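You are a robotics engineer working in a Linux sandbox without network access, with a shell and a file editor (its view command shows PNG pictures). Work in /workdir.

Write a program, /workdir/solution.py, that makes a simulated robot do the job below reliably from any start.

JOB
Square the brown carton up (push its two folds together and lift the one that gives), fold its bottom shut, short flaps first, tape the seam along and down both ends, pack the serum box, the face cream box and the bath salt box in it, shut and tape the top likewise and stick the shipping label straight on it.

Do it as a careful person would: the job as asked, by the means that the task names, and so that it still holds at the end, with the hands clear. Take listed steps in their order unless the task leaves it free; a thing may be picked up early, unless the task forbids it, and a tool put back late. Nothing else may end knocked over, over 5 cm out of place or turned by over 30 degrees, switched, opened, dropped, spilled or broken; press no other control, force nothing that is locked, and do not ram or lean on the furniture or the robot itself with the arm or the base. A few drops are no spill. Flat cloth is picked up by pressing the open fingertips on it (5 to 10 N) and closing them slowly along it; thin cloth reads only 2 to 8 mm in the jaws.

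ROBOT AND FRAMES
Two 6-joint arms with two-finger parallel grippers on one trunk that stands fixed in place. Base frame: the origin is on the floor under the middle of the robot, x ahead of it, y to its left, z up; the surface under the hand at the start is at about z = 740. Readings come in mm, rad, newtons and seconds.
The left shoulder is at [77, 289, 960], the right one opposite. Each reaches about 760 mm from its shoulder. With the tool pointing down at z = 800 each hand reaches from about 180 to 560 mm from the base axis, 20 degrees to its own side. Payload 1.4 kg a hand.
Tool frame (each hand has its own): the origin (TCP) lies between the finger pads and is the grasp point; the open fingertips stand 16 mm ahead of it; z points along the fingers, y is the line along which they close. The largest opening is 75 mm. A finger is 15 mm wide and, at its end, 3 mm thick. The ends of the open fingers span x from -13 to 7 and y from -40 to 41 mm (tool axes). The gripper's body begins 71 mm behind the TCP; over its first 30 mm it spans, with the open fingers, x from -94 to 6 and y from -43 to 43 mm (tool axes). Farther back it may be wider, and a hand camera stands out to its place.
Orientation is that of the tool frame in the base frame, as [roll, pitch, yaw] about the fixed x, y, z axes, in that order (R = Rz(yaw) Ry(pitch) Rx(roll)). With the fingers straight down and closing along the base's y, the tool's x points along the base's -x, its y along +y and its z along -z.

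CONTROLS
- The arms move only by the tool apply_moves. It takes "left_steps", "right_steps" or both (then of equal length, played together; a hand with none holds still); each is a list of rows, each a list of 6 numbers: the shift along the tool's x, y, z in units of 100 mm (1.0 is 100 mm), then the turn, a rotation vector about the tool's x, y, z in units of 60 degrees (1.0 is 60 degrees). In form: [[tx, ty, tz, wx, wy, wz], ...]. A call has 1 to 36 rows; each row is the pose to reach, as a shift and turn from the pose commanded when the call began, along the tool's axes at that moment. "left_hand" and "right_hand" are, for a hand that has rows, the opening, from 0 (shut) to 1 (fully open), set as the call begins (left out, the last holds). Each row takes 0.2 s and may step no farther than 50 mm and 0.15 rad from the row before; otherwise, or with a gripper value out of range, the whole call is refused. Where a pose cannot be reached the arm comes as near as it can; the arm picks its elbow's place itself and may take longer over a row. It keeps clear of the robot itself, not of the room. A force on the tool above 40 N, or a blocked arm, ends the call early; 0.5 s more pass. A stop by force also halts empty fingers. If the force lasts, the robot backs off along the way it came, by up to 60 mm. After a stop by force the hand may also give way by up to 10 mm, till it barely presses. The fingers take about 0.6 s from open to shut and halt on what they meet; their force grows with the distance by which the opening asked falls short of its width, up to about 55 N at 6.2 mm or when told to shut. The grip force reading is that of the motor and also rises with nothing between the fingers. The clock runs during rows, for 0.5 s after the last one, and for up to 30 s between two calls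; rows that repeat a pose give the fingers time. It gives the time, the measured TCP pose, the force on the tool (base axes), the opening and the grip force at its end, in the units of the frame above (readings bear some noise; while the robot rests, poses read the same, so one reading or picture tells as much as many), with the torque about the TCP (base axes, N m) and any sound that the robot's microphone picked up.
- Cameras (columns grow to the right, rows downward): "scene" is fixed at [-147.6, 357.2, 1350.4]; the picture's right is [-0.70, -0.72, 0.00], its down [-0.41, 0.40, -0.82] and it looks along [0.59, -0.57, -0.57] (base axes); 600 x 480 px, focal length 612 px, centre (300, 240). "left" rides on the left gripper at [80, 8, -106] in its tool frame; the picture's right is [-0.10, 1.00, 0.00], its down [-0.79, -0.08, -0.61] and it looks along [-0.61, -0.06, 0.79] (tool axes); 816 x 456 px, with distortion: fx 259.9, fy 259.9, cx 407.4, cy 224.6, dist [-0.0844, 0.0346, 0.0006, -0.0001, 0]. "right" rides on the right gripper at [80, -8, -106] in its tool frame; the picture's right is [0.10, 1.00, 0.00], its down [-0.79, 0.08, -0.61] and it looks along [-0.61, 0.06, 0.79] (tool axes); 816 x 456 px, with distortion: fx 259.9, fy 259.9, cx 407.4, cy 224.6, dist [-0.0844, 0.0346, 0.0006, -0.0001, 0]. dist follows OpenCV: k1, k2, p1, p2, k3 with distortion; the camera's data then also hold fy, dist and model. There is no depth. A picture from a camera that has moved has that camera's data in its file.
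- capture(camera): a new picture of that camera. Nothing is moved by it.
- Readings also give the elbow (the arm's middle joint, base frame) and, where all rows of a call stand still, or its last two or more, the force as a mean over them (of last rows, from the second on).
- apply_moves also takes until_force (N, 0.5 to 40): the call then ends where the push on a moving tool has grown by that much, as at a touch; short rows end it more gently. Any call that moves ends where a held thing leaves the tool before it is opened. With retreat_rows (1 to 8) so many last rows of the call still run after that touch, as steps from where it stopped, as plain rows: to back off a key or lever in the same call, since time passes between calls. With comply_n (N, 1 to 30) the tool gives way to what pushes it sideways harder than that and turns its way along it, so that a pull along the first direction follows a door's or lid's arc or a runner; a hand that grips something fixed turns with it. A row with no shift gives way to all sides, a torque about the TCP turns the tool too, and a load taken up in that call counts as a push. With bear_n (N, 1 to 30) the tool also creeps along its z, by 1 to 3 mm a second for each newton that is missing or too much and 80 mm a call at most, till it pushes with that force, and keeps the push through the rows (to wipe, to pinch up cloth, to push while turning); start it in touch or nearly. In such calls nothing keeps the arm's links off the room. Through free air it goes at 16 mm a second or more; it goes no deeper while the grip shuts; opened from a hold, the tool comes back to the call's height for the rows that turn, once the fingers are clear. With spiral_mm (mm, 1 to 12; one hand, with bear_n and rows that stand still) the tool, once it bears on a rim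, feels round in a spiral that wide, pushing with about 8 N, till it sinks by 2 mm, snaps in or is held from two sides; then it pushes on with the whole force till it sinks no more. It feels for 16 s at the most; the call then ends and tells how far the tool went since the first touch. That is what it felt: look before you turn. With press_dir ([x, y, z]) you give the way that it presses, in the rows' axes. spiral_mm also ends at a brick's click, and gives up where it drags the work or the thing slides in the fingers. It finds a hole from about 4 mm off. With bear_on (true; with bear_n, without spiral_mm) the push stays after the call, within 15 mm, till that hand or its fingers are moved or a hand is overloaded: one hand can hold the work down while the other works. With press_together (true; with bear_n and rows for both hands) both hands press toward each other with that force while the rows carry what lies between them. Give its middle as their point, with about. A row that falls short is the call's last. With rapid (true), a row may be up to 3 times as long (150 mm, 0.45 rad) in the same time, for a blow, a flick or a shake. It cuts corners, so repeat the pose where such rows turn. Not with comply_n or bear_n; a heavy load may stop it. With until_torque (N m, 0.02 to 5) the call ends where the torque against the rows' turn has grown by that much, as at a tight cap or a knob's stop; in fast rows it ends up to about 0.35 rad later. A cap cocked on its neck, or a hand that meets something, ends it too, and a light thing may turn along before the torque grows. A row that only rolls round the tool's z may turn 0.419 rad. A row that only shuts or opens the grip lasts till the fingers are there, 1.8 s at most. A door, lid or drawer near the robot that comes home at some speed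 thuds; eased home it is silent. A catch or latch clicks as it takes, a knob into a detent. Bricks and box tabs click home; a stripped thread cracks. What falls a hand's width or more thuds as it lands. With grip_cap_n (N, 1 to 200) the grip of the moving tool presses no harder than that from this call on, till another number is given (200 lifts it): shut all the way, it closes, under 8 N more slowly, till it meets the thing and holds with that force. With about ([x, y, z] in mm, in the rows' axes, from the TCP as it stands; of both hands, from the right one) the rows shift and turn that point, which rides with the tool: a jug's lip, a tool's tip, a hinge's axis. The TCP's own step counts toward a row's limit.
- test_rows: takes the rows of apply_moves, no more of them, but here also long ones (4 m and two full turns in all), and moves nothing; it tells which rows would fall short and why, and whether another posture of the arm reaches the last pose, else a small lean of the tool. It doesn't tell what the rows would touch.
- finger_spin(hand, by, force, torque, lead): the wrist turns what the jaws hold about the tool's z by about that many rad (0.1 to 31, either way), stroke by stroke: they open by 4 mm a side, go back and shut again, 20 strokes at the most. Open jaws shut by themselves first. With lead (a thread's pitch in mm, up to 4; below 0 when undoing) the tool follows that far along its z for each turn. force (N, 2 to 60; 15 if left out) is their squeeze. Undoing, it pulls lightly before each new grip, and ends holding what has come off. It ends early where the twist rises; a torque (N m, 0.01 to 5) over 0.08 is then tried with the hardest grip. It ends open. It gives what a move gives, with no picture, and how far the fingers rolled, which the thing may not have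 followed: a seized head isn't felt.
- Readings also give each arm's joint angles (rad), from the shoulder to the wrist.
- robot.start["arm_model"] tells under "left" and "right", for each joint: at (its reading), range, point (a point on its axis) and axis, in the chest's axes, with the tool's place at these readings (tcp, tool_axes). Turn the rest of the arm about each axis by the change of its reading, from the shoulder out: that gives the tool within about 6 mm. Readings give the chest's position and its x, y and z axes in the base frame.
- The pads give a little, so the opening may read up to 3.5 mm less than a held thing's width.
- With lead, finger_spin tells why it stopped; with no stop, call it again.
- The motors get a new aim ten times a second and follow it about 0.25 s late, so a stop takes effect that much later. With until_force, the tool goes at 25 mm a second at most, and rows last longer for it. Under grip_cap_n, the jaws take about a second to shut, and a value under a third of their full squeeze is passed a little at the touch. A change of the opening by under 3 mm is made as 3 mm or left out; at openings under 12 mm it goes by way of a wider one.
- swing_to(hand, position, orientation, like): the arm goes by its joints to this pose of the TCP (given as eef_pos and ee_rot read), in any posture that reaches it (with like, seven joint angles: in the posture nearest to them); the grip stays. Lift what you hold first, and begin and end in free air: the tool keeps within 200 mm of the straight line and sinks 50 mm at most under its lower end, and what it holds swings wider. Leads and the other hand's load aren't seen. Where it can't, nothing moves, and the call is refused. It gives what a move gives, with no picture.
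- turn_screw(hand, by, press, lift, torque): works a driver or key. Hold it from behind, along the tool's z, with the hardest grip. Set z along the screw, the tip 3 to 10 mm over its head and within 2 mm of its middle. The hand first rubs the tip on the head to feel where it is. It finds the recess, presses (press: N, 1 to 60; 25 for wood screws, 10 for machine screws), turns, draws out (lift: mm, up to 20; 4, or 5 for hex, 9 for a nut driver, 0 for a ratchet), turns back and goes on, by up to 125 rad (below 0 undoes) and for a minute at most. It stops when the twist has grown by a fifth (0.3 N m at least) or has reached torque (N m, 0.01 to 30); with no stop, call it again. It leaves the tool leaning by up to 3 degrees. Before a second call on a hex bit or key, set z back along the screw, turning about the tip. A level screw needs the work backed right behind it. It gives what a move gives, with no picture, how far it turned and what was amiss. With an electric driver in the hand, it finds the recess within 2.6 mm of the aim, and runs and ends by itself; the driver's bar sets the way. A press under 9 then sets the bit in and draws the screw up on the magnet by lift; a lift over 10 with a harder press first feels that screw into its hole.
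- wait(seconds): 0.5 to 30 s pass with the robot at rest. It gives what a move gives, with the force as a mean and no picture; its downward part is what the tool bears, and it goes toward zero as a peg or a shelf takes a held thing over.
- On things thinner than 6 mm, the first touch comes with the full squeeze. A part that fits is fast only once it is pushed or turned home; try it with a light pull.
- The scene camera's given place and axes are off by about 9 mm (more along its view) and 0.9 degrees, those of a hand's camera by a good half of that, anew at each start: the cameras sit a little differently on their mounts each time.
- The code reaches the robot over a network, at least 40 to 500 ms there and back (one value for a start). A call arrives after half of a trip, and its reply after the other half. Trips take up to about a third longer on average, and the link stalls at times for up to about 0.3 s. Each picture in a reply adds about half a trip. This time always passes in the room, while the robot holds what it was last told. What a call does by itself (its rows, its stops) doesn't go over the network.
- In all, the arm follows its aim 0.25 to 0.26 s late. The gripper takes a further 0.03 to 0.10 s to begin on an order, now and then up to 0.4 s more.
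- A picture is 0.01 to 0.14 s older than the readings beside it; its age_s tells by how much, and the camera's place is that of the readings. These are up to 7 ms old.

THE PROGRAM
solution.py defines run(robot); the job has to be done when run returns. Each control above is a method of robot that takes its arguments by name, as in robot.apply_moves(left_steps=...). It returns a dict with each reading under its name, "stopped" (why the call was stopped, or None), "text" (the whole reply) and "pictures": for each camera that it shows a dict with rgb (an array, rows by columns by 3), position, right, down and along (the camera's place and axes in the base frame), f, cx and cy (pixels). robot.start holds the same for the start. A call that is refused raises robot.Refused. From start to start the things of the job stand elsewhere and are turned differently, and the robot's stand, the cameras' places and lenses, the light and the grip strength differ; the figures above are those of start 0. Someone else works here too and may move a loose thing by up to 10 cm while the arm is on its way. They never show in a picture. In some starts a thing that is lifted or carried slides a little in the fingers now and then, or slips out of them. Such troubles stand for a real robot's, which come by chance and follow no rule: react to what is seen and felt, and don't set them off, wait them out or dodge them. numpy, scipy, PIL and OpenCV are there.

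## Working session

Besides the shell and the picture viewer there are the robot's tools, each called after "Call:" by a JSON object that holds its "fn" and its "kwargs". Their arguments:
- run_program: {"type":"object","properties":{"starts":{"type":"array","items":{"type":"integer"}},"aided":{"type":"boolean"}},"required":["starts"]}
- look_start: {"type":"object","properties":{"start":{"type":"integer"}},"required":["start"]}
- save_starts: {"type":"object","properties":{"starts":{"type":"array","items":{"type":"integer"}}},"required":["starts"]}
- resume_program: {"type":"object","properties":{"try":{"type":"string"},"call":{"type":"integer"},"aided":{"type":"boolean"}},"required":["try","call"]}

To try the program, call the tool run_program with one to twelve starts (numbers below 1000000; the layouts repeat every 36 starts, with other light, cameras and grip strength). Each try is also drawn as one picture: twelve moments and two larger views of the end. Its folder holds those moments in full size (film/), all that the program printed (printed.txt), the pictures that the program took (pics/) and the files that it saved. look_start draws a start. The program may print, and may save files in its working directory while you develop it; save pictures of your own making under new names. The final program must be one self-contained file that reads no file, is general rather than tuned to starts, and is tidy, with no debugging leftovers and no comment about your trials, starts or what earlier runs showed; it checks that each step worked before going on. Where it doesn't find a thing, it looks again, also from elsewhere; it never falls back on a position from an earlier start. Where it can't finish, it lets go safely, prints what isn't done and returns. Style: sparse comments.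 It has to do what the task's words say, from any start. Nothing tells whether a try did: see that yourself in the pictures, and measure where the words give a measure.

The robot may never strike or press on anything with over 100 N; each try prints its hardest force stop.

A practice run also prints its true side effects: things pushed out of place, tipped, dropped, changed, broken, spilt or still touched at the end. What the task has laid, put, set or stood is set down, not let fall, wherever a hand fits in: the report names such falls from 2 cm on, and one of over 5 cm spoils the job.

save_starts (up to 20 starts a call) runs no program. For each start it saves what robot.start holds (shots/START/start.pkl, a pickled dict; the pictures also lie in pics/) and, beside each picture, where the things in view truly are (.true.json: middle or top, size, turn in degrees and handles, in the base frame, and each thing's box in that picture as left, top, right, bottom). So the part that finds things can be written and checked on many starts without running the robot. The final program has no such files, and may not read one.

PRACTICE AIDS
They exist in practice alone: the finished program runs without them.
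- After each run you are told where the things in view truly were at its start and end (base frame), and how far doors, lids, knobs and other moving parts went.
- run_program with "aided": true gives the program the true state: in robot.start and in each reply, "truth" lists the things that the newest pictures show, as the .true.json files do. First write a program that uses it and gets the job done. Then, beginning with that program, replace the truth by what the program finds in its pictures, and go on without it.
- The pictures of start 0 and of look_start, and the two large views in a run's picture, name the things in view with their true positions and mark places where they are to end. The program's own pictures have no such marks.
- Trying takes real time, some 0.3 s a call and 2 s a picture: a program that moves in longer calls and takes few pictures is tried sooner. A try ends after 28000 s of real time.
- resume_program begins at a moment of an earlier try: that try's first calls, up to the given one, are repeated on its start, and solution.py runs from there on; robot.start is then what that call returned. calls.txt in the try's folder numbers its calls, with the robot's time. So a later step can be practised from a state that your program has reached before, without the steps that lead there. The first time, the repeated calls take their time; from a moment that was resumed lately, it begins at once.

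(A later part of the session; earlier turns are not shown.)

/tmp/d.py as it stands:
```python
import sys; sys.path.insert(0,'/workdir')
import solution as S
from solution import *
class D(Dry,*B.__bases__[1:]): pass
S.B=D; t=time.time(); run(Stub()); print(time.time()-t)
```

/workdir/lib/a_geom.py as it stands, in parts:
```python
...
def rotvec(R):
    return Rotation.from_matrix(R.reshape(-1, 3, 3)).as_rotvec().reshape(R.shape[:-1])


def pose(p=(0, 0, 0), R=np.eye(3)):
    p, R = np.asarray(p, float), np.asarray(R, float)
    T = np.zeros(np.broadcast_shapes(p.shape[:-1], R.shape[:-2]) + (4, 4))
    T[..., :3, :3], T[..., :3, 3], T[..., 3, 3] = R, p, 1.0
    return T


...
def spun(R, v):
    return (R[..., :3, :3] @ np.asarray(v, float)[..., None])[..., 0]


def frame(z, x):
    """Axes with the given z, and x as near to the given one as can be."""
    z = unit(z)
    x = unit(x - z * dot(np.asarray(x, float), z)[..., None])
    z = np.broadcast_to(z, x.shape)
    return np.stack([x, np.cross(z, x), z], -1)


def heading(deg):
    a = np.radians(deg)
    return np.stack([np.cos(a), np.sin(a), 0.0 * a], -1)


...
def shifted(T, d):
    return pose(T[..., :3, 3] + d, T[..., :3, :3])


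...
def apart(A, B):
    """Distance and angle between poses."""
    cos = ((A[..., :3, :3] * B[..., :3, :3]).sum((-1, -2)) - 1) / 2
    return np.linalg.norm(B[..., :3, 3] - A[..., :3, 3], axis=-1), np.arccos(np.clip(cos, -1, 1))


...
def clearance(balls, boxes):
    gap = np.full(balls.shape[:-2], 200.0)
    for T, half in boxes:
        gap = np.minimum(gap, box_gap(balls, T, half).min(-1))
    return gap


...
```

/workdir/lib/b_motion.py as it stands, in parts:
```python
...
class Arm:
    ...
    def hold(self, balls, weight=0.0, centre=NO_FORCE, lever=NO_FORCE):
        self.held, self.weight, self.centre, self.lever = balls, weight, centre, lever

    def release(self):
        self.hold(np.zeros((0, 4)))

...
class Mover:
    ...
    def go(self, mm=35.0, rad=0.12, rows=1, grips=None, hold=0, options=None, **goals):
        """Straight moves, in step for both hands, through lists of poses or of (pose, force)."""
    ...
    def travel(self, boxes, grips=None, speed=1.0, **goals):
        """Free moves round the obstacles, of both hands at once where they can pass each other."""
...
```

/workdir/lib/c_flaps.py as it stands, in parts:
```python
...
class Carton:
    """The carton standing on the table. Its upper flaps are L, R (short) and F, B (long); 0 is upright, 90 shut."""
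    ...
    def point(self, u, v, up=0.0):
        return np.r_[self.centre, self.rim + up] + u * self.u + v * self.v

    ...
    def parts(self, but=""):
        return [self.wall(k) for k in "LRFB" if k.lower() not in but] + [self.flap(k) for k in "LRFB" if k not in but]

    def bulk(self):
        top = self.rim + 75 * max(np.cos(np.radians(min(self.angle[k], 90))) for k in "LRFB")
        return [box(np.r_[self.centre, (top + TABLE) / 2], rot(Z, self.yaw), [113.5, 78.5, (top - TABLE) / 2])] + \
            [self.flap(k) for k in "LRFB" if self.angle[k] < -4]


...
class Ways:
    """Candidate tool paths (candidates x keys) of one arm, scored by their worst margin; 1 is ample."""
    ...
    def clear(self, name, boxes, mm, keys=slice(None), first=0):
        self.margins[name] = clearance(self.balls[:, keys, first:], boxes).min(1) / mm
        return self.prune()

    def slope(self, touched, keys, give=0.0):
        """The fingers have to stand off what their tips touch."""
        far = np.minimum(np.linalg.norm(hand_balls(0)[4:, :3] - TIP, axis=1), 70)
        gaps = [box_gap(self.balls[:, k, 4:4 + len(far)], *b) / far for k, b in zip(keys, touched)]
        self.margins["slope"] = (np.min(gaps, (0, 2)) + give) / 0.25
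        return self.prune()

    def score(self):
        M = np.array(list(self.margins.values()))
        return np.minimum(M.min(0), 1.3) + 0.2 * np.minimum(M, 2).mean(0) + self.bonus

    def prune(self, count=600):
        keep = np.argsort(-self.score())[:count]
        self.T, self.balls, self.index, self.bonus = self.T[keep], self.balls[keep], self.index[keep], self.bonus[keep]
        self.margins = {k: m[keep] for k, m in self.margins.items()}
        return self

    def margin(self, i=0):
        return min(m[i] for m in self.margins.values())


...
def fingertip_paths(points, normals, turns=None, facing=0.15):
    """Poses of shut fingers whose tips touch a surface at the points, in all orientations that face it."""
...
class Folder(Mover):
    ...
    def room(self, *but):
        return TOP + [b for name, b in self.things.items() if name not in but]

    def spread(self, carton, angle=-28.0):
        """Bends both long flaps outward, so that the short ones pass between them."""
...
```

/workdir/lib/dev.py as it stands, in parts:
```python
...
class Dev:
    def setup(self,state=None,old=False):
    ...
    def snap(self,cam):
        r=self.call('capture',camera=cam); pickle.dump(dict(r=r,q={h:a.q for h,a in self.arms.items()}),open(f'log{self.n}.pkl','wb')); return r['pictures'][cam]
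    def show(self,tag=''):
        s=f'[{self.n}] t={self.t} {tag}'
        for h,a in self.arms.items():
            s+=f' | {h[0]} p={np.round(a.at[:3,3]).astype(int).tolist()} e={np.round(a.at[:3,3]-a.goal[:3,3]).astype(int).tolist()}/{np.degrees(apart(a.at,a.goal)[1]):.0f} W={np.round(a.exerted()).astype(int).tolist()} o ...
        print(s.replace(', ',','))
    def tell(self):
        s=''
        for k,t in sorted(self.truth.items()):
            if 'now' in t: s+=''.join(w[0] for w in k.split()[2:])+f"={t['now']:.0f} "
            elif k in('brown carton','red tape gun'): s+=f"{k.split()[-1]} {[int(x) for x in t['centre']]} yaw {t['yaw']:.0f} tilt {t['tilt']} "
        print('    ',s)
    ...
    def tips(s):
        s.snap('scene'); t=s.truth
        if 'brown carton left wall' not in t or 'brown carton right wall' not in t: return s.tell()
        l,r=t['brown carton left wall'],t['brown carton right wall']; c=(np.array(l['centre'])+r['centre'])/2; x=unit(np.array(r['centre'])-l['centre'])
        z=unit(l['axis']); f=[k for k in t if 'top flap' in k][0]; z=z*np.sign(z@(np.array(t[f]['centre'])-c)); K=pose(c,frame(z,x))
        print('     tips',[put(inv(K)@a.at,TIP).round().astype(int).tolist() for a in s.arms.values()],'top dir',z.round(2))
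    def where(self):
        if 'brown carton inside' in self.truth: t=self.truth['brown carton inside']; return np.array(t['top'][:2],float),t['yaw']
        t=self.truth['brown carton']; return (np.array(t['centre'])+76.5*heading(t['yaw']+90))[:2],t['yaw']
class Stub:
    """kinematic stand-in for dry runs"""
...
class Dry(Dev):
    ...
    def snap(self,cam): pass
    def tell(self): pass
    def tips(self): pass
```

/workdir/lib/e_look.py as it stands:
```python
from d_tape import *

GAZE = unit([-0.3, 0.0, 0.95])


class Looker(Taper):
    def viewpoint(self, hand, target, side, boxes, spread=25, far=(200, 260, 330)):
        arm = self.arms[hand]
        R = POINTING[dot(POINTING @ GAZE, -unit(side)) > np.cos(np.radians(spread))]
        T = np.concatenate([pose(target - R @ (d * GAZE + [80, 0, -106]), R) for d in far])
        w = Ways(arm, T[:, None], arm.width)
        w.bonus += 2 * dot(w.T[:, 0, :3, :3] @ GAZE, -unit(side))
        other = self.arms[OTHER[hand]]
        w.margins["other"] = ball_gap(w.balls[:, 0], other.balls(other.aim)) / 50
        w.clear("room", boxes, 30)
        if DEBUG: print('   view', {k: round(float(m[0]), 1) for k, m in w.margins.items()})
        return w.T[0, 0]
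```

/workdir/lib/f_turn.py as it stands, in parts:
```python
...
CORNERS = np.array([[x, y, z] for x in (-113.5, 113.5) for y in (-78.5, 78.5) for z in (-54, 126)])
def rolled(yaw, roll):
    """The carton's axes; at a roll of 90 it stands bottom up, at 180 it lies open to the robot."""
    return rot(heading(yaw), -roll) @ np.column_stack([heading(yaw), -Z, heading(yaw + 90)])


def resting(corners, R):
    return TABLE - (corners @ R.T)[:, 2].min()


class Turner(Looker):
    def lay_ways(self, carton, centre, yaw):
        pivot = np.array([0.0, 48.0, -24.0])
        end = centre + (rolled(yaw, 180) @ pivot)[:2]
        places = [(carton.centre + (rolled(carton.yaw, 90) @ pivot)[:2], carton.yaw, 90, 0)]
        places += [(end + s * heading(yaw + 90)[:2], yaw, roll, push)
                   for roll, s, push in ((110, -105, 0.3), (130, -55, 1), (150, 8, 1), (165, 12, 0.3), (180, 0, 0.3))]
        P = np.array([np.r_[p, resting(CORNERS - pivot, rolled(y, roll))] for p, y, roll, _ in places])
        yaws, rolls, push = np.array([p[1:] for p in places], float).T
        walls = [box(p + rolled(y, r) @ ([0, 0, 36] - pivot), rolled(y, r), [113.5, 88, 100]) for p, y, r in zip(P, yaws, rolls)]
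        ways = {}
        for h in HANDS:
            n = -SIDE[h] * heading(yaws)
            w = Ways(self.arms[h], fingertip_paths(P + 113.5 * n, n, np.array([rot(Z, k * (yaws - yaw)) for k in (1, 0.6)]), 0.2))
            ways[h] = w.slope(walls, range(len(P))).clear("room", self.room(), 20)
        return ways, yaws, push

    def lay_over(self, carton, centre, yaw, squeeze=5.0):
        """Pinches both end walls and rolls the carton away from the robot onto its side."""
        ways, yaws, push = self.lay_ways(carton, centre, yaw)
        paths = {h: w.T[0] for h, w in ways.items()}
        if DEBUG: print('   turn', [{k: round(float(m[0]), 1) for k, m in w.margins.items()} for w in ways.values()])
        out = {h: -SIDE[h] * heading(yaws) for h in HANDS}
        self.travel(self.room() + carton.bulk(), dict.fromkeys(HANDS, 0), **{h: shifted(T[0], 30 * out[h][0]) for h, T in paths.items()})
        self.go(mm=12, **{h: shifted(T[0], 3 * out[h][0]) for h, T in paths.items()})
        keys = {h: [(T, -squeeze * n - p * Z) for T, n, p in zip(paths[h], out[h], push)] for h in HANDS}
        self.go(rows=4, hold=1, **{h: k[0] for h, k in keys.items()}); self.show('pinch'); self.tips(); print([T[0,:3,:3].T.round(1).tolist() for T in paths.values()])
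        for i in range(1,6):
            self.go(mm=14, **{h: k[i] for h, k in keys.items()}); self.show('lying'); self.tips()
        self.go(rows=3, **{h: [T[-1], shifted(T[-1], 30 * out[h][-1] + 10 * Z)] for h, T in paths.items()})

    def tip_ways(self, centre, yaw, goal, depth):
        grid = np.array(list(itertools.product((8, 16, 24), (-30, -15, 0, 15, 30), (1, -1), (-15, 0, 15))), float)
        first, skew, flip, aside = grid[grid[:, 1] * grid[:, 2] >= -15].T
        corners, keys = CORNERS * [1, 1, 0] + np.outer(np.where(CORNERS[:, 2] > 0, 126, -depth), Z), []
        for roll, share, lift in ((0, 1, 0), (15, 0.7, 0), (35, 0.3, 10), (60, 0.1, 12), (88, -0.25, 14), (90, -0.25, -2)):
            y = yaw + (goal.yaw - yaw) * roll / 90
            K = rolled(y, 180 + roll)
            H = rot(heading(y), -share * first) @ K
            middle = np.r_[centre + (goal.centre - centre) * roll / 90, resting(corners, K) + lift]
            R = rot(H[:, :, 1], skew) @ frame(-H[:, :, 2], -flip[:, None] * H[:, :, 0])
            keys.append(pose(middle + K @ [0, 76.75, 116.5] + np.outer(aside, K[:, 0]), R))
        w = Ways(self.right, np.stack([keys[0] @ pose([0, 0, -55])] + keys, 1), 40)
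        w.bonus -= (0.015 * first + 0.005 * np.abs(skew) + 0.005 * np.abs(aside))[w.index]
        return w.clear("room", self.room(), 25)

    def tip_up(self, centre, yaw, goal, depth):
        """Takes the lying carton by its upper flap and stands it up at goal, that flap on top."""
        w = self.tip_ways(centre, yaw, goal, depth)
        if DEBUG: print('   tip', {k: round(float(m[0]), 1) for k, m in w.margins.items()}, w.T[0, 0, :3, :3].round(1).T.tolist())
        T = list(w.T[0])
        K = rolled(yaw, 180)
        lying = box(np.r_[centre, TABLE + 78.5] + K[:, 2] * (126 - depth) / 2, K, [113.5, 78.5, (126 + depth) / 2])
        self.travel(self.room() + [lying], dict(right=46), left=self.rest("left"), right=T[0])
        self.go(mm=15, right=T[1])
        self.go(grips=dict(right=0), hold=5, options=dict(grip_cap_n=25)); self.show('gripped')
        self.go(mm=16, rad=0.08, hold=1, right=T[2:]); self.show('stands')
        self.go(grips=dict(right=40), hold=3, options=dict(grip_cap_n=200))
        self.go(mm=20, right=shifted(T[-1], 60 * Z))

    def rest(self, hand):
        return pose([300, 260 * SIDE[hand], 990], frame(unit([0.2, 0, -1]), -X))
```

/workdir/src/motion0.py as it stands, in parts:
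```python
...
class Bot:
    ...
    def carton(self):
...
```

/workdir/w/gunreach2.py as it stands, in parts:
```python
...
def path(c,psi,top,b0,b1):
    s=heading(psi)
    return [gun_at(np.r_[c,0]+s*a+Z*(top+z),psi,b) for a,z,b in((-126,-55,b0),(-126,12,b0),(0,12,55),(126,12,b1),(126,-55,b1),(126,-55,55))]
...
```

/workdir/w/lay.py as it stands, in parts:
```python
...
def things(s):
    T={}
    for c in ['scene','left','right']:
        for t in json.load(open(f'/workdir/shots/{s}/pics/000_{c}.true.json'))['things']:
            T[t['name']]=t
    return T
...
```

```bash
cd /workdir
python3 - <<'E'
s=open('lib/f_turn.py').read()
a=s.index('    def lay_ways'); b=s.index('    def tip_ways')
s=s[:a]+'''    def lay_ways(self, carton, centre, yaw):
        pivot = np.array([0.0, 50.0, 6.0])
        end = centre + (rolled(yaw, 180) @ pivot)[:2]
        places = [(carton.centre + (rolled(carton.yaw, 90) @ pivot)[:2], carton.yaw, 90, 0)]
        places += [(end + s * heading(yaw + 90)[:2], yaw, roll, push)
                   for roll, s, push in ((90, -105, 0), (108, -105, 0.3), (128, -58, 1), (150, 8, 1), (165, 12, 0.3), (180, 0, 0.3))]
        P = np.array([np.r_[p, resting(CORNERS - pivot, rolled(y, roll))] for p, y, roll, _ in places])
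        yaws, rolls, push = np.array([p[1:] for p in places], float).T
        walls = [box(p + rolled(y, r) @ ([0, 0, 36] - pivot), rolled(y, r), [113.5, 85, 95]) for p, y, r in zip(P, yaws, rolls)]
        along = np.interp(rolls, [90, 140, 180], [-0.6, 0.4, 0])
        turns = np.array([rot(Z, k * (yaws - yaw)) @ rot(heading(yaw), -a * along) for k in (1, 0.6) for a in (0, 20, 40)])
        ways = {}
        for h in HANDS:
            n = -SIDE[h] * heading(yaws)
            w = Ways(self.arms[h], fingertip_paths(P + 113.5 * n, n, turns, 0.2))
            w.margins["corner"] = np.abs(dot(w.T[..., :3, 1], n)).min(1) / 0.4
            w.bonus += 0.6 * rotvec(w.T[:, 1, :3, :3] @ np.swapaxes(w.T[:, 3, :3, :3], 1, 2)) @ heading(yaw)
            ways[h] = w.slope(walls, range(len(P))).clear("room", self.room(), 20)
        return ways, yaws, push

    def lay_over(self, carton, centre, yaw, squeeze=5.0):
        """Pinches both end walls and rolls the carton away from the robot onto its side."""
        ways, yaws, push = self.lay_ways(carton, centre, yaw)
        paths = {h: w.T[0] for h, w in ways.items()}
        if DEBUG: print('   turn', [({k: round(float(m[0]), 1) for k, m in w.margins.items()}, round(np.degrees(apart(w.T[0,1],w.T[0,3])[1]))) for w in ways.values()])
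        out = {h: -SIDE[h] * heading(yaws) for h in HANDS}
        self.travel(self.room() + carton.bulk(), dict.fromkeys(HANDS, 0), **{h: shifted(T[0], 30 * out[h][0]) for h, T in paths.items()})
        self.go(mm=12, **{h: shifted(T[0], 3 * out[h][0]) for h, T in paths.items()})
        keys = {h: [(T, -squeeze * n - p * Z) for T, n, p in zip(paths[h], out[h], push)] for h in HANDS}
        self.go(rows=4, hold=1, **{h: k[0] for h, k in keys.items()}); self.show('pinch')
        self.go(mm=16, hold=1, **{h: k[1:] for h, k in keys.items()}); self.show('lying'); self.tips()
        self.go(rows=3, **{h: [T[-1], shifted(T[-1], 30 * out[h][-1] + 10 * Z)] for h, T in paths.items()})

'''+s[b:]
open('lib/f_turn.py','w').write(s)
E
cat > w/flip2.py <<'E'
import sys; sys.path.insert(0,'/workdir/lib')
from dev import *
from f_turn import *
class D(Dry,Turner): pass
b=D(Stub())
for c0,y0 in (((400,-180),-45),((460,-180),-45),((460,-260),-45),((400,-260),-45),((460,-260),-55)):
  for mid,yaw in (((490,c0[1]+20),-65),((490,c0[1]+20),-80)):
    w,*_=b.lay_ways(Carton(c0,y0,916),np.array(mid,float),yaw)
    print(c0,y0,mid,yaw,[({k:round(float(m[0]),1) for k,m in x.margins.items()},round(np.degrees(apart(x.T[0,1],x.T[0,3])[1]))) for x in w.values()],b.tip_ways(np.array(mid,float),yaw,Carton((460,c0[1]),-45,847),54).margin().round(1))
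E
python3 w/flip2.py | tr -d "' "
cat > solution.py <<'E'
import sys; sys.path.insert(0,'/workdir/lib')
from dev import *
from f_turn import *
class B(Dev,Turner): pass
def run(robot):
    b=B(robot).setup('060_start19/state199')
    c=Carton((393,-180),-40,916); c.angle.update(R=91,L=93,F=90,B=90)
    b.things['gun']=box([402,-561,770],rot(Z,45),[155,65,30])
    b.lay_over(c,np.array([500,-160.]),-65); b.snap('scene'); b.tell()
    b.tip_up(np.array([500,-160.]),-65,Carton((460,-180),-45,847),54)
    b.travel(b.room(),right=pose([300,-400,990],b.rest('right')[:3,:3]))
    b.snap('scene'); b.tell()
E
```

```text
(400,-180)-45(490,-160)-65[({reach:1.6,trunk:1.3,corner:1.3,slope:1.9,room:3.9},30),({reach:1.3,trunk:7.4,corner:1.3,slope:1.2,room:3.2},30)]0.9
(400,-180)-45(490,-160)-80[({reach:2.0,trunk:1.3,corner:1.1,slope:1.2,room:5.5},30),({reach:1.6,trunk:5.0,corner:1.3,slope:1.2,room:3.1},30)]1.3
(460,-180)-45(490,-160)-65[({reach:1.8,trunk:3.1,corner:1.6,slope:1.8,room:5.9},30),({reach:1.3,trunk:8.0,corner:1.5,slope:1.3,room:2.7},15)]0.9
(460,-180)-45(490,-160)-80[({reach:1.5,trunk:2.1,corner:1.3,slope:1.6,room:5.9},30),({reach:1.6,trunk:5.0,corner:1.3,slope:1.2,room:3.1},30)]1.3
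(460,-260)-45(490,-240)-65[({reach:2.1,trunk:3.2,corner:1.6,slope:1.8,room:5.9},30),({reach:1.2,trunk:5.7,corner:1.0,slope:0.9,room:5.6},30)]0.7
(460,-260)-45(490,-240)-80[({reach:1.9,trunk:2.8,corner:1.3,slope:1.6,room:5.9},30),({reach:1.2,trunk:3.3,corner:0.8,slope:0.9,room:5.6},30)]0.6
(400,-260)-45(490,-240)-65[({reach:1.4,trunk:1.9,corner:1.9,slope:1.4,room:5.8},30),({reach:1.1,trunk:5.7,corner:1.0,slope:0.9,room:5.6},30)]0.7
(400,-260)-45(490,-240)-80[({reach:1.2,trunk:1.6,corner:1.2,slope:1.8,room:3.8},30),({reach:1.3,trunk:3.3,corner:0.8,slope:0.9,room:5.6},30)]0.6
(460,-260)-55(490,-240)-65[({reach:2.1,trunk:3.6,corner:1.6,slope:1.8,room:5.9},30),({reach:1.1,trunk:8.0,corner:1.8,slope:1.0,room:3.6},15)]0.7
(460,-260)-55(490,-240)-80[({reach:3.9,trunk:1.5,corner:1.5,slope:1.4,room:5.8},30),({reach:1.3,trunk:6.1,corner:1.2,slope:1.2,room:3.0},15)]0.6
```

Call:
{"fn": "resume_program", "kwargs": {"try": "060_start19", "call": 199, "aided": true}}

```text
start 19: the program ran to its end; ended at 429 s after 15 calls; force stops 0; side effects: none; picture: runs/065_start19/film.png
truly, at the start (base frame, mm): brown carton middle [385.0, -148.0, 742.0], turned -75.0 degrees; serum box middle [257.0, 189.0, 759.0], turned 96.0 degrees; brown carton inside top [342.0, -159.0, 818.0], turned -75.0 degrees; face cream box middle [382.0, 232.0, 760.0], turned -85.0 degrees; bath salt box middle [360.0, 64.0, 756.0], turned 33.0 degrees; shipping label middle [539.0, 130.0, 815.0], turned -88.0 degrees; brown carton left bottom flap middle [294.0, -136.0, 748.0], turned to 0.0 degrees (shut 90.0, open 0.0); brown carton front bottom flap middle [299.0, -171.0, 742.0], turned to 0.0 degrees (shut 90.0, open 0.0); brown carton left wall middle [375.0, -114.0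, 748.0], turned to 2.0 degrees (shut 90.0, open 0.0); brown carton left top flap middle [457.0, -91.0, 748.0], turned to 0.0 degrees (shut 90.0, open 0.0); brown carton back bottom flap middle [339.0, -316.0, 751.0], turned to 0.0 degrees (shut 90.0, open 0.0); brown carton front top flap middle [470.0, -124.0, 742.0], turned to 0.0 degrees (shut 90.0, open 0.0); brown carton back wall middle [424.0, -292.0, 751.0], turned to 178.0 degrees (shut 90.0, open 0.0); brown carton right bottom flap middle [352.0, -348.0, 744.0], turned to -0.0 degrees (shut 90.0, open 0.0); brown carton back top flap middle [510.0, -269.0, 751.0], turned to 0.0 degrees (shut 90.0, open 0.0); red tape gun middle [435.0, -466.0, 769.0], turned 4.0 degrees
truly, at the end (base frame, mm): brown carton middle [533.0, -109.0, 792.0], turned -41.0 degrees; serum box middle [257.0, 189.0, 759.0], turned 96.0 degrees; brown carton inside top [483.0, -167.0, 748.0], turned -41.0 degrees; face cream box middle [382.0, 232.0, 760.0], turned -85.0 degrees; bath salt box middle [360.0, 64.0, 756.0], turned 33.0 degrees; shipping label middle [539.0, 130.0, 815.0], turned -88.0 degrees; brown carton back top flap middle [438.0, -229.0, 881.0], turned to 1.2 degrees (shut 90.0, open 0.0); red tape gun middle [403.0, -560.0, 769.0], turned 45.0 degrees; brown carton back wall middle [438.0, -230.0, 792.0], turned to 92.5 degrees (shut 90.0, open 0.0); brown carton right top flap middle [570.0, -242.0, 877.0], turned to -0.0 degrees (shut 90.0, open 0.0); brown carton left top flap middle [401.0, -98.0, 877.0], turned to 1.5 degrees (shut 90.0, open 0.0); brown carton back bottom flap middle [462.0, -201.0, 742.0], turned to 90.3 degrees (shut 90.0, open 0.0); label feeder middle [565.0, 131.0, 777.0], turned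 -88.0 degrees; brown carton left wall middle [400.0, -97.0, 792.0], turned to 87.5 degrees (shut 90.0, open 0.0); brown carton front top flap middle [532.0, -110.0, 881.0], turned to 1.5 degrees (shut 90.0, open 0.0); brown carton left bottom flap middle [430.0, -120.0, 746.0], turned to 90.4 degrees (shut 90.0, open 0.0)
truly, parts that move: brown carton left bottom flap turns from 90 (shut) to 0 (open) degrees: 0 at the start, 0 to 93.4 on the way, 90.4 at the end; brown carton front bottom flap turns from 90 (shut) to 0 (open) degrees: 0 at the start, 0 to 90.4 on the way, 90.3 at the end; brown carton left wall turns from 90 (shut) to 0 (open) degrees: 2 at the start, 2 to 87.5 on the way, 87.5 at the end; brown carton left top flap turns from 90 (shut) to 0 (open) degrees: 0 at the start, 0 to 1.6 on the way, 1.5 at the end; brown carton back bottom flap turns from 90 (shut) to 0 (open) degrees: 0 at the start, 0 to 90.3 on the way, 90.3 at the end; brown carton front top flap turns from 90 (shut) to 0 (open) degrees: 0 at the start, -14.1 to 3.9 on the way, 1.5 at the end; brown carton back wall turns from 90 (shut) to 0 (open) degrees: 178 at the start, 92.5 to 178 on the way, 92.5 at the end; brown carton right bottom flap turns from 90 (shut) to 0 (open) degrees: -0 at the start, -0 to 90.8 on the way, 90.3 at the end
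   turn [({'reach': 1.9, 'trunk': 1.4, 'corner': 1.6, 'slope': 1.2, 'room': 5.5}, 30), ({'reach': 1.2, 'trunk': 8.0, 'corner': 1.3, 'slope': 1.2, 'room': 1.6}, 0)]
[202] t=393.7 pinch | l p=[269,-135,875] e=[2,-1,5]/1 W=[4,-3,-1] o=0.0 | r p=[450,-305,870] e=[-3,3,0]/1 W=[-3,2,0] o=0.0
[203] t=399.2 lying | l p=[444,-48,875] e=[-2,-3,-2]/1 W=[2,-3,1] o=0.0 | r p=[538,-279,877] e=[-2,2,-2]/1 W=[-2,4,0] o=0.0
     tips [[-115, 44, 0], [114, 44, 10]] top dir [-0.88 -0.47 -0.04]
     carton [497, -160, 895] yaw -62 tilt 180 bbf=90 btf=1 bw=92 fbf=90 ftf=1 lbf=92 ltf=1 lw=88 rtf=-0 rw=88 
   tip {'reach': 1.0, 'trunk': 1.2, 'room': 4.5} [[-0.0, -1.0, 0.2], [-0.4, -0.2, -0.9], [0.9, -0.1, -0.4]]
[209] t=415.5 gripped | l p=[298,259,988] e=[-2,-1,-2]/0 W=[0,0,2] o=0.0 | r p=[398,-188,914] e=[9,7,19]/7 W=[-3,0,-6] o=3.1
[210] t=420.3 stands | l p=[298,259,988] e=[-2,-1,-2]/0 W=[0,0,2] o=0.0 | r p=[513,-101,926] e=[10,14,17]/4 W=[2,-3,-3] o=3.1
     carton [533, -109, 792] yaw -41 tilt 90 bbf=90 btf=1 bw=92 fbf=90 lbf=90 ltf=2 lw=88 rtf=-0 gun [403, -560, 769] yaw 45 tilt 0
```

```bash
cd /workdir
python3 - <<'E'
s=open('lib/f_turn.py').read()
s=s.replace('''            keys.append(pose(middle + K @ [0, 76.75, 116.5] + np.outer(aside, K[:, 0]), R))
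        w = Ways(self.right, np.stack([keys[0] @ pose([0, 0, -55])] + keys, 1), 40)
''','''            hinge = middle + K @ [0, 76.75, 50.5] + np.outer(aside, K[:, 0])
            if not keys:
                keys += [pose(hinge + 58 * K[:, 2] + back * R[:, :, 2], R) for back in (-60, 0)]
            keys.append(pose(hinge + 58 * rot(heading(y), -0.7 * share * first) @ K[:, 2], R))
        w = Ways(self.right, np.stack(keys, 1), 40)
''')
s=s.replace('''        self.go(grips=dict(right=0), hold=5, options=dict(grip_cap_n=25)); self.show('gripped')
        self.go(mm=16, rad=0.08, hold=1, right=T[2:]); self.show('stands')
''','''        self.go(rows=3, hold=1, grips=dict(right=0), options=dict(grip_cap_n=25), right=[T[1], T[2]]); self.show('gripped')
        self.go(mm=16, rad=0.08, hold=1, right=T[3:]); self.show('stands')
''').replace("shifted(T[-1], 60 * Z))","shifted(T[-1], 65 * Z))")
open('lib/f_turn.py','w').write(s)
E
cat > lib/g_pack.py <<'E'
from f_turn import *


# ---------------------------------------------------------------- the boxes

SIZES = {"serum box": np.array([110.0, 38, 38]), "bath salt box": np.array([85.0, 50, 32]), "face cream box": np.array([56.0, 56, 41])}
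PACKED = {"serum box": (38, 0, 15), "bath salt box": (-17, 0, 0), "face cream box": (-17, 32, 0)}
FLOOR = TABLE + 7


def box_grasps(size, tilts, leans=(0,), offsets=(0,)):
    """Tool poses round the box's middle, closing across its width."""
    turns = (0, 90, 180, 270) if size[0] == size[1] else (0, 180)
    grid = np.array(list(itertools.product(turns, tilts, leans, offsets)), float)
    turn, tilt, lean, offset = grid.T
    T = pose(np.outer(offset, X) + (size[2] / 2 - 5) * Z, rot(X, lean) @ rot(Y, tilt) @ frame(-Z, X))
    return pose(R=rot(Z, turn)) @ T, grid


def box_balls(size):
    r = min(size[1], size[2]) / 2
    return np.array([[x, y, 0, r * 1.15] for x in np.linspace(-1, 1, 3) * (size[0] / 2 - r) for y in (r - size[1] / 2, size[1] / 2 - r)])


class Packer(Turner):
    def pick_ways(self, hand, name, at, G, boxes):
        T = at @ G
        w = Ways(self.arms[hand], np.stack([T @ pose([0, 0, -55]), T], 1), min(SIZES[name][1] + 24, 75))
        return w.clear("room", boxes, 10)

    def packing(self, name, carton):
        """Grasps of a box and, for each, the right hand's best way down into the carton."""
        size, (v, under, lean) = SIZES[name], PACKED[name]
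        G, grid = box_grasps(size, (-10, -5, 0, 5, 10), offsets=(-8, 0, 8))
        keys = []
        for height, across, tilt in ((948, -8, 20), (900, 0.3 * v, 12), (850, 0.7 * v, max(lean, 4)), (FLOOR + under + 22, v, lean), (FLOOR + under, v, lean)):
            R = rot(carton.u, tilt) @ rot(Z, carton.yaw)
            keys.append(pose(np.r_[carton.point(0, across)[:2], height + np.abs(R[2]) @ size / 2], R))
        forward = pose(R=rot(Z, -grid[:, 0])) @ G
        paths = np.array(keys)[None] @ pose(R=rot(Z, 180)) @ forward[:, None]
        w = Ways(self.right, paths, size[1] + 9).clear("carton", carton.parts(), 7)
        w.bonus = -0.01 * np.abs(grid[w.index][:, [1, 3]]).sum(1)
        return G[w.index], w

    def pack_plan(self, name, at, carton, packing):
        G, into = packing
        w = self.pick_ways("right", name, at, G, self.room(name) + carton.bulk())
        w.margins["into"] = into.score()[w.index] - 0.3
        w.prune()
        return w.margin(), G[w.index[0]], into.T[w.index[0]]

    def stage_plan(self, name, at, carton, packing):
        """A grasp and a free spot from which the right hand can pack the box."""
        size, boxes = SIZES[name], self.room(name) + carton.bulk()
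        spots = np.array(list(itertools.product(np.arange(self.edge + 55, 520, 30), np.arange(-90, 150, 30), range(0, 180, 30))), float)
        spots = pose(np.c_[spots[:, :2], np.full(len(spots), TABLE + size[2] / 2)], rot(Z, spots[:, 2]))
        B = box_balls(size)
        outline = np.concatenate([spots[:, None, :3, 3] + spun(spots[:, None], B[:, :3]), np.tile(B[:, 3:], (len(spots), 1, 1))], -1)
        spots = spots[clearance(outline, boxes[1:]) > 18]
        G = packing[0][packing[1].score() > packing[1].score().max() - 0.02][:4]
        w = self.pick_ways("right", name, spots[:, None], G, boxes)
        return w

    def pick(self, hand, name, at, grasp, boxes):
        arm, size, T = self.arms[hand], SIZES[name], at @ grasp
        self.travel(boxes + [self.things[name]], {hand: min(size[1] + 24, 75)}, **{hand: T @ pose([0, 0, -55])})
        self.go(mm=20, **{hand: T})
        self.go(grips={hand: 0}, hold=6, options=dict(grip_cap_n=10)); self.show('grip')
        B, D = box_balls(size), inv(grasp)
        arm.hold(np.c_[put(D, B[:, :3]), B[:, 3]], 1.0, D[:3, 3])
        arm.width = size[1]
        del self.things[name]
        self.go(mm=25, **{hand: shifted(T, 50 * Z)}); self.show('lifted')

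    def let_go(self, hand, name, path, spare):
        self.go(mm=16, **{hand: list(path[1:-1])})
        self.go(mm=8, hold=1, **{hand: (path[-1], -2 * Z)}); self.show('down')
        self.arms[hand].release()
        self.go(grips={hand: min(SIZES[name][1] + spare, 75)}, hold=3, options=dict(grip_cap_n=200), **{hand: path[-1]})
        self.go(mm=22, **{hand: list(path[-2::-1])})
E
python3 - <<'E'
s=open('/workdir/lib/g_pack.py').read()
s=s.replace('''        T = at @ G
        w = Ways(''','''        T = (at @ G).reshape(-1, 4, 4)
        w = Ways(''')
s=s.replace('''        w = self.pick_ways("right", name, spots[:, None], G, boxes)
        return w
''','''        w = self.pick_ways("right", name, spots[:, None], G, boxes)
        w.bonus[:] = 0
        order = np.argsort(-w.score())
        index, first = np.unique(w.index[order] // len(G), return_index=True)
        good = np.argsort(first)[:40]
        spots, worth = spots[index[good]], np.array([w.margin(i) for i in order[first[good]]])
        best = None
        for hand in HANDS:
            G, grid = box_grasps(size, (0, 15, 30, 45), (-12, 0, 12))
            w = self.pick_ways(hand, name, at, G, boxes)
            w.bonus = -(0.004 * grid[w.index, 1] + 0.03 * np.abs(grid[w.index, 2]))
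            w.prune(8)
            level = (pose(R=rot(Z, grid[:, 0])) @ pose(R=rot(X, -grid[:, 2])) @ pose(R=rot(Z, -grid[:, 0])))[w.index]
            held = pose(G[w.index, :3, 3], (level @ G[w.index])[:, :3, :3])
            ends = np.concatenate([spots, spots @ pose(R=rot(Z, 180))])
            down = self.pick_ways(hand, name, ends[:, None], held, boxes)
            i, j = np.divmod(down.index, len(held))
            down.margins.update(pick=w.score()[j] - 0.3, next=np.tile(worth, 2)[i])
            down.bonus = w.bonus[j] - 0.0005 * apart(ends[i], at)[0]
            down.prune()
            i, j = divmod(down.index[0], len(held))
            if best is None or down.score()[0] > best[0]:
                best = down.score()[0], hand, G[w.index[j]], ends[i], down.T[0]
                if DEBUG: print('   stage', hand, grid[w.index[j]], ends[i][:2, 3], {k: round(float(m[0]), 1) for k, m in down.margins.items()})
        return best[1:]

    def pack(self, name, carton):
        packing = self.packing(name, carton)
        at = self.locate(name)
        margin, grasp, path = self.pack_plan(name, at, carton, packing)
        if DEBUG: print('   pack', name, margin, {k: round(float(m[0]), 1) for k, m in packing[1].margins.items()})
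        if margin < 0.6:
            hand, grasp, spot, path = self.stage_plan(name, at, carton, packing)
            self.travel(self.room() + carton.bulk(), **{OTHER[hand]: self.rest(OTHER[hand])})
            self.pick(hand, name, at, grasp, self.room(name) + carton.bulk())
            self.travel(self.room() + carton.bulk(), **{hand: shifted(path[1], 45 * Z)})
            self.let_go(hand, name, [path[0], shifted(path[1], 14 * Z), path[1]], 24)
            self.things[name] = spot, SIZES[name] / 2
            self.travel(self.room() + carton.bulk(), left=self.rest("left"))
            at = self.locate(name)
            margin, grasp, path = self.pack_plan(name, at, carton, packing)
        self.pick("right", name, at, grasp, self.room(name) + carton.bulk())
        self.travel(self.room() + carton.bulk(), right=path[0])
        self.let_go("right", name, path, 9)
''')
open('/workdir/lib/g_pack.py','w').write(s)
s=open('/workdir/lib/dev.py').read()
s=s.replace('''    def where(self):''','''    def locate(s,name):
        s.snap('scene'); s.__dict__.setdefault('seen',{}); s.seen.update(s.truth)
        if name in s.truth and not isinstance(s,Dry):
            t=s.truth[name]; s.things[name]=box(t['centre'],rot(Z,t['yaw']),np.array(t['size'])/2)
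        return s.things[name][0]
    def where(self):''')
open('/workdir/lib/dev.py','w').write(s)
E
cat > solution.py <<'E'
import sys; sys.path.insert(0,'/workdir/lib')
from dev import *
from g_pack import *
class B(Dev,Packer): pass
def run(robot):
    b=B(robot).setup('065_start19/state214'); b.edge=195
    c=Carton((483,-167),-41,847)
    for n,p,y in (('bath salt box',(360,64,756),33),('serum box',(257,189,759),96),('face cream box',(382,232,760),-85)): b.things[n]=box(p,rot(Z,y),SIZES[n]/2)
    for k in ('salt','serum','cream'): b.things.pop(k,None)
    print(b.things.keys())
    b.spread(c)
    b.travel(b.room()+c.bulk(),left=b.rest('left'))
    for n in SIZES:
        b.pack(n,c); b.snap('right'); print([(k,t['centre'],t['yaw'],t['tilt']) for k,t in b.truth.items() if k in SIZES]); b.tell()
E
ls runs/065_start19/state*|tail -1; python3 /tmp/d.py 2>&1 | cut -c1-200
```

```text
runs/065_start19/state214.pkl
dict_keys(['sheet', 'gun', 'bath salt box', 'serum box', 'face cream box'])
   pair gap 57.0 [{'reach': 2.0, 'trunk': 8.0, 'slope': 2.2, 'carton': 2.5, 'room': 3.2}, {'reach': 1.5, 'trunk': 7.1, 'slope': 2.1, 'carton': 3.1, 'room': 5.8}]
[216] t=6.2 spread | l p=[539,-89,913] e=[0,0,0]/0 W=[3,3,0] o=0.0 | r p=[419,-243,916] e=[0,0,0]/0 W=[-3,-3,0] o=39.9
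   pack serum box -1.9495202055431549 {'reach': 1.7, 'trunk': 8.0, 'carton': 0.8}
   stage left [0. 0. 0. 0.] [250.  90.] {'reach': 3.2, 'trunk': 2.4, 'room': 1.7, 'pick': 1.4, 'next': 1.7}
[222] t=19.6 grip | l p=[257,189,773] e=[0,0,0]/0 W=[0,0,0] o=0.0 | r p=[300,-260,990] e=[0,0,0]/0 W=[0,0,0] o=39.9
[223] t=20.9 lifted | l p=[257,189,823] e=[0,0,0]/0 W=[0,0,0] o=0.0 | r p=[300,-260,990] e=[0,0,0]/0 W=[0,0,0] o=39.9
[226] t=25.2 down | l p=[250,90,773] e=[0,0,0]/0 W=[0,0,-2] o=0.0 | r p=[300,-260,990] e=[0,0,0]/0 W=[0,0,0] o=39.9
[232] t=38.8 grip | l p=[300,260,990] e=[0,0,0]/0 W=[0,0,0] o=0.0 | r p=[250,98,773] e=[0,0,0]/0 W=[0,0,0] o=39.9
[233] t=40.1 lifted | l p=[300,260,990] e=[0,0,0]/0 W=[0,0,0] o=0.0 | r p=[250,98,823] e=[0,0,0]/0 W=[0,0,0] o=39.9
[236] t=50.0 down | l p=[300,260,990] e=[0,0,0]/0 W=[0,0,0] o=0.0 | r p=[512,-146,784] e=[0,0,0]/0 W=[0,0,-2] o=39.9
[('serum box', [257.0, 189.0, 759.0], 96.0, 0), ('bath salt box', [360.0, 64.0, 756.0], 33.0, 0)]
   pack bath salt box 0.3346322304370864 {'reach': 1.9, 'trunk': 8.0, 'carton': 0.4}
   stage left [180.   0.   0.   0.] [340.  60.] {'reach': 2.5, 'trunk': 4.3, 'room': 1.1, 'pick': 1.1, 'next': 1.1}
[242] t=63.2 grip | l p=[360,64,767] e=[0,0,0]/0 W=[0,0,0] o=0.0 | r p=[300,-260,990] e=[0,0,0]/0 W=[0,0,0] o=39.9
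[243] t=64.5 lifted | l p=[360,64,817] e=[0,0,0]/0 W=[0,0,0] o=0.0 | r p=[300,-260,990] e=[0,0,0]/0 W=[0,0,0] o=39.9
[246] t=70.0 down | l p=[340,60,767] e=[0,0,0]/0 W=[0,0,-2] o=0.0 | r p=[300,-260,990] e=[0,0,0]/0 W=[0,0,0] o=39.9
[252] t=82.0 grip | l p=[300,260,990] e=[0,0,0]/0 W=[0,0,0] o=0.0 | r p=[340,60,767] e=[0,0,0]/0 W=[0,0,0] o=39.9
[253] t=83.3 lifted | l p=[300,260,990] e=[0,0,0]/0 W=[0,0,0] o=0.0 | r p=[340,60,817] e=[0,0,0]/0 W=[0,0,0] o=39.9
[256] t=91.4 down | l p=[300,260,990] e=[0,0,0]/0 W=[0,0,0] o=0.0 | r p=[472,-180,774] e=[0,0,0]/0 W=[0,0,-2] o=39.9
[('serum box', [257.0, 189.0, 759.0], 96.0, 0), ('bath salt box', [360.0, 64.0, 756.0], 33.0, 0)]
   pack face cream box -1.72148337885812 {'reach': 1.8, 'trunk': 8.0, 'carton': 0.4}
   stage left [180.   0.   0.   0.] [280.  60.] {'reach': 2.9, 'trunk': 3.3, 'room': 2.0, 'pick': 1.4, 'next': 2.0}
[262] t=105.4 grip | l p=[382,232,775] e=[0,0,0]/0 W=[0,0,0] o=0.0 | r p=[300,-260,990] e=[0,0,0]/0 W=[0,0,0] o=39.9
[263] t=106.9 lifted | l p=[382,232,825] e=[0,0,0]/0 W=[0,0,0] o=0.0 | r p=[300,-260,990] e=[0,0,0]/0 W=[0,0,0] o=39.9
[266] t=111.6 down | l p=[280,60,776] e=[0,0,0]/0 W=[0,0,-2] o=0.0 | r p=[300,-260,990] e=[0,0,0]/0 W=[0,0,0] o=39.9
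[272] t=125.2 grip | l p=[300,260,990] e=[0,0,0]/0 W=[0,0,0] o=0.0 | r p=[280,60,776] e=[0,0,0]/0 W=[0,0,0] o=39.9
[273] t=126.5 lifted | l p=[300,260,990] e=[0,0,0]/0 W=[0,0,0] o=0.0 | r p=[280,60,826] e=[0,0,0]/0 W=[0,0,0] o=39.9
[276] t=136.0 down | l p=[300,260,990] e=[0,0,0]/0 W=[0,0,0] o=0.0 | r p=[472,-180,815] e=[0,0,0]/0 W=[0,0,-2] o=39.9
[('serum box', [257.0, 189.0, 759.0], 96.0, 0), ('bath salt box', [360.0, 64.0, 756.0], 33.0, 0)]
1.665492057800293
```

```bash
cd /workdir; python3 - <<'E'
s=open('/workdir/lib/g_pack.py').read()
s=s.replace('into.score()[w.index] - 0.3','1.3 + 2 * (into.score()[w.index] - into.score().max())')
s=s.replace('(38, 0, 15), "bath salt box": (-17, 0, 0), "face cream box": (-17, 32, 0)','(41, 0, 17), "bath salt box": (-13, 0, 0), "face cream box": (-13, 32, 0)')
s=s.replace('(900, 0.3 * v, 12), (850, 0.7 * v, max(lean, 4))','(900, 0.3 * v + 6, 12), (850, 0.7 * v + 4, max(lean, 4))').replace("(948, -8, 20)","(948, 4, 20)")
open('/workdir/lib/g_pack.py','w').write(s)
E
sed -i "s/    print(b.things.keys())/    b.things['feeder']=box([565,131,777],rot(Z,-88),[60,72,38])/" solution.py;  python3 /tmp/d.py 2>&1 | grep -v '^\[' | cut -c1-200
```

```text
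   pair gap 57.0 [{'reach': 2.0, 'trunk': 8.0, 'slope': 2.2, 'carton': 2.5, 'room': 3.2}, {'reach': 1.5, 'trunk': 7.1, 'slope': 2.1, 'carton': 3.1, 'room': 5.8}]
   pack serum box -2.107038503240801 {'reach': 1.6, 'trunk': 8.0, 'carton': 0.8}
   stage left [0. 0. 0. 0.] [250.  90.] {'reach': 3.2, 'trunk': 2.4, 'room': 1.7, 'pick': 1.4, 'next': 1.7}
   pack bath salt box 0.7470215119689078 {'reach': 1.5, 'trunk': 8.0, 'carton': 1.0}
   pack face cream box -2.4507138341463452 {'reach': 1.7, 'trunk': 8.0, 'carton': 0.9}
   stage left [180.   0.   0.   0.] [340.  60.] {'reach': 2.7, 'trunk': 4.2, 'room': 2.0, 'pick': 1.4, 'next': 2.0}
1.5293819904327393
```

Call:
{"fn": "resume_program", "kwargs": {"try": "065_start19", "call": 214, "aided": true}}

```text
start 19: the program ran to its end; ended at 560 s after 61 calls; force stops 0; side effects: none; picture: runs/066_start19/film.png
truly, at the start (base frame, mm): brown carton middle [385.0, -148.0, 742.0], turned -75.0 degrees; serum box middle [257.0, 189.0, 759.0], turned 96.0 degrees; brown carton inside top [342.0, -159.0, 818.0], turned -75.0 degrees; face cream box middle [382.0, 232.0, 760.0], turned -85.0 degrees; bath salt box middle [360.0, 64.0, 756.0], turned 33.0 degrees; shipping label middle [539.0, 130.0, 815.0], turned -88.0 degrees; brown carton left bottom flap middle [294.0, -136.0, 748.0], turned to 0.0 degrees (shut 90.0, open 0.0); brown carton front bottom flap middle [299.0, -171.0, 742.0], turned to 0.0 degrees (shut 90.0, open 0.0); brown carton left wall middle [375.0, -114.0, 748.0], turned to 2.0 degrees (shut 90.0, open 0.0); brown carton left top flap middle [457.0, -91.0, 748.0], turned to 0.0 degrees (shut 90.0, open 0.0); brown carton back bottom flap middle [339.0, -316.0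, 751.0], turned to 0.0 degrees (shut 90.0, open 0.0); brown carton front top flap middle [470.0, -124.0, 742.0], turned to 0.0 degrees (shut 90.0, open 0.0); brown carton back wall middle [424.0, -292.0, 751.0], turned to 178.0 degrees (shut 90.0, open 0.0); brown carton right bottom flap middle [352.0, -348.0, 744.0], turned to -0.0 degrees (shut 90.0, open 0.0); brown carton back top flap middle [510.0, -269.0, 751.0], turned to 0.0 degrees (shut 90.0, open 0.0); red tape gun middle [435.0, -466.0, 769.0], turned 4.0 degrees
truly, at the end (base frame, mm): brown carton middle [536.0, -114.0, 792.0], turned -40.0 degrees; serum box middle [246.0, 94.0, 759.0], turned 90.0 degrees; brown carton inside top [486.0, -172.0, 748.0], turned -40.0 degrees; face cream box middle [477.0, -176.0, 800.0], turned -131.0 degrees; bath salt box middle [480.0, -173.0, 763.0], turned -41.0 degrees; shipping label middle [539.0, 130.0, 815.0], turned -88.0 degrees; brown carton front top flap middle [539.0, -110.0, 881.0], turned to -7.1 degrees (shut 90.0, open 0.0); brown carton back top flap middle [439.0, -238.0, 881.0], turned to -5.8 degrees (shut 90.0, open 0.0); brown carton left top flap middle [404.0, -102.0, 877.0], turned to 1.4 degrees (shut 90.0, open 0.0); brown carton right top flap middle [575.0, -247.0, 877.0], turned to -1.5 degrees (shut 90.0, open 0.0); brown carton back wall middle [442.0, -235.0, 792.0], turned to 92.5 degrees (shut 90.0, open 0.0); brown carton left wall middle [404.0, -102.0, 792.0], turned to 87.5 degrees (shut 90.0, open 0.0); brown carton right wall middle [574.0, -247.0, 792.0], turned to 87.5 degrees (shut 90.0, open 0.0); brown carton front bottom flap middle [511.0, -143.0, 742.0], turned to 90.3 degrees (shut 90.0, open 0.0); brown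 carton back bottom flap middle [466.0, -206.0, 742.0], turned to 90.3 degrees (shut 90.0, open 0.0); brown carton left bottom flap middle [434.0, -125.0, 746.0], turned to 90.0 degrees (shut 90.0, open 0.0)
truly, parts that move: brown carton left bottom flap turns from 90 (shut) to 0 (open) degrees: 0 at the start, 0 to 93.4 on the way, 90 at the end; brown carton front bottom flap turns from 90 (shut) to 0 (open) degrees: 0 at the start, 0 to 90.4 on the way, 90.3 at the end; brown carton left wall turns from 90 (shut) to 0 (open) degrees: 2 at the start, 2 to 87.5 on the way, 87.5 at the end; brown carton left top flap turns from 90 (shut) to 0 (open) degrees: 0 at the start, 0 to 1.6 on the way, 1.4 at the end; brown carton back bottom flap turns from 90 (shut) to 0 (open) degrees: 0 at the start, 0 to 90.3 on the way, 90.3 at the end; brown carton front top flap turns from 90 (shut) to 0 (open) degrees: 0 at the start, -14.1 to 3.9 on the way, -7.1 at the end; brown carton back wall turns from 90 (shut) to 0 (open) degrees: 178 at the start, 92.5 to 178 on the way, 92.5 at the end; brown carton right bottom flap turns from 90 (shut) to 0 (open) degrees: -0 at the start, -0 to 90.8 on the way, 90 at the end
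t of reach, approached as far as the arm can: row 1 (row 1: the arm would meet the other arm; short by 24.0 mm and 0.087 rad)']
[235] t=473.9 lifted | l p=[298,260,990] e=[-2,0,0]/0 W=[0,0,0] o=62.3 | r p=[232,72,884] e=[0,0,0]/0 W=[0,0,-1] o=0.0
[238] t=483.5 down | l p=[298,260,990] e=[-2,0,0]/0 W=[0,0,0] o=62.3 | r p=[510,-139,774] e=[-3,5,-10]/1 W=[0,-2,2] o=0.0
[('serum box', [246.0, 94.0, 759.0], 90.0, 0), ('face cream box', [382.0, 232.0, 760.0], -85.0, 0), ('bath salt box', [360.0, 64.0, 756.0], 33.0, 0)]
     carton [536, -114, 792] yaw -41 tilt 90 bbf=90 btf=-6 bw=92 fbf=90 ftf=-7 lbf=90 ltf=2 lw=88 rtf=-0 rw=88 
   pack bath salt box 0.7470215119689078 {'reach': 1.5, 'trunk': 8.0, 'carton': 1.0}
[245] t=497.7 grip | l p=[299,260,991] e=[-1,0,1]/0 W=[0,0,-1] o=62.3 | r p=[366,72,759] e=[-1,4,-8]/1 W=[1,1,2] o=49.7
[246] t=499.0 lifted | l p=[299,260,991] e=[-1,0,1]/0 W=[0,0,-1] o=62.3 | r p=[366,72,807] e=[-1,3,-10]/1 W=[0,0,3] o=49.7
[249] t=507.6 down | l p=[299,260,992] e=[-1,0,2]/1 W=[0,0,-1] o=62.3 | r p=[487,-178,769] e=[6,4,-5]/1 W=[-1,0,1] o=49.7
[('serum box', [246.0, 94.0, 759.0], 90.0, 0), ('bath salt box', [480.0, -173.0, 763.0], -41.0, 0)]
     carton [536, -114, 792] yaw -40 tilt 90 bbf=90 btf=-6 bw=92 fbf=90 ftf=-7 lbf=90 ltf=1 lw=88 rbf=90 rtf=-2 rw=88 
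   pack face cream box -2.4507138341463452 {'reach': 1.7, 'trunk': 8.0, 'carton': 0.9}
   stage left [180.   0.   0.   0.] [340.  60.] {'reach': 2.7, 'trunk': 4.2, 'room': 2.0, 'pick': 1.4, 'next': 2.0}
[257] t=524.1 grip | l p=[379,231,772] e=[-3,-1,-3]/1 W=[0,0,2] o=54.9 | r p=[302,-260,985] e=[2,0,-5]/1 W=[0,0,4] o=58.4
[258] t=525.6 lifted | l p=[382,231,825] e=[0,-1,-1]/1 W=[0,0,0] o=54.9 | r p=[302,-260,986] e=[2,0,-4]/1 W=[0,0,3] o=58.4
[261] t=530.1 down | l p=[335,62,772] e=[-5,2,-4]/1 W=[0,0,0] o=54.9 | r p=[302,-260,985] e=[2,0,-5]/1 W=[0,0,4] o=58.4
[268] t=546.0 grip | l p=[298,260,991] e=[-2,0,1]/0 W=[0,0,-1] o=74.9 | r p=[340,61,765] e=[-4,1,-11]/1 W=[1,-1,4] o=54.9
[269] t=547.2 lifted | l p=[298,260,990] e=[-2,0,0]/0 W=[0,0,0] o=74.9 | r p=[343,63,821] e=[-1,3,-5]/1 W=[1,0,1] o=54.9
[272] t=555.0 down | l p=[298,260,990] e=[-2,0,0]/0 W=[0,0,0] o=74.9 | r p=[479,-179,802] e=[-1,3,-13]/1 W=[0,0,3] o=54.9
[('serum box', [246.0, 94.0, 759.0], 90.0, 0), ('face cream box', [477.0, -176.0, 800.0], -131.0, 0), ('bath salt box', [480.0, -173.0, 763.0], -41.0, 0)]
     carton [536, -114, 792] yaw -40 tilt 90 bbf=90 btf=-6 bw=92 fbf=90 ftf=-7 lbf=90 ltf=1 lw=88 rtf=-2 rw=88
```

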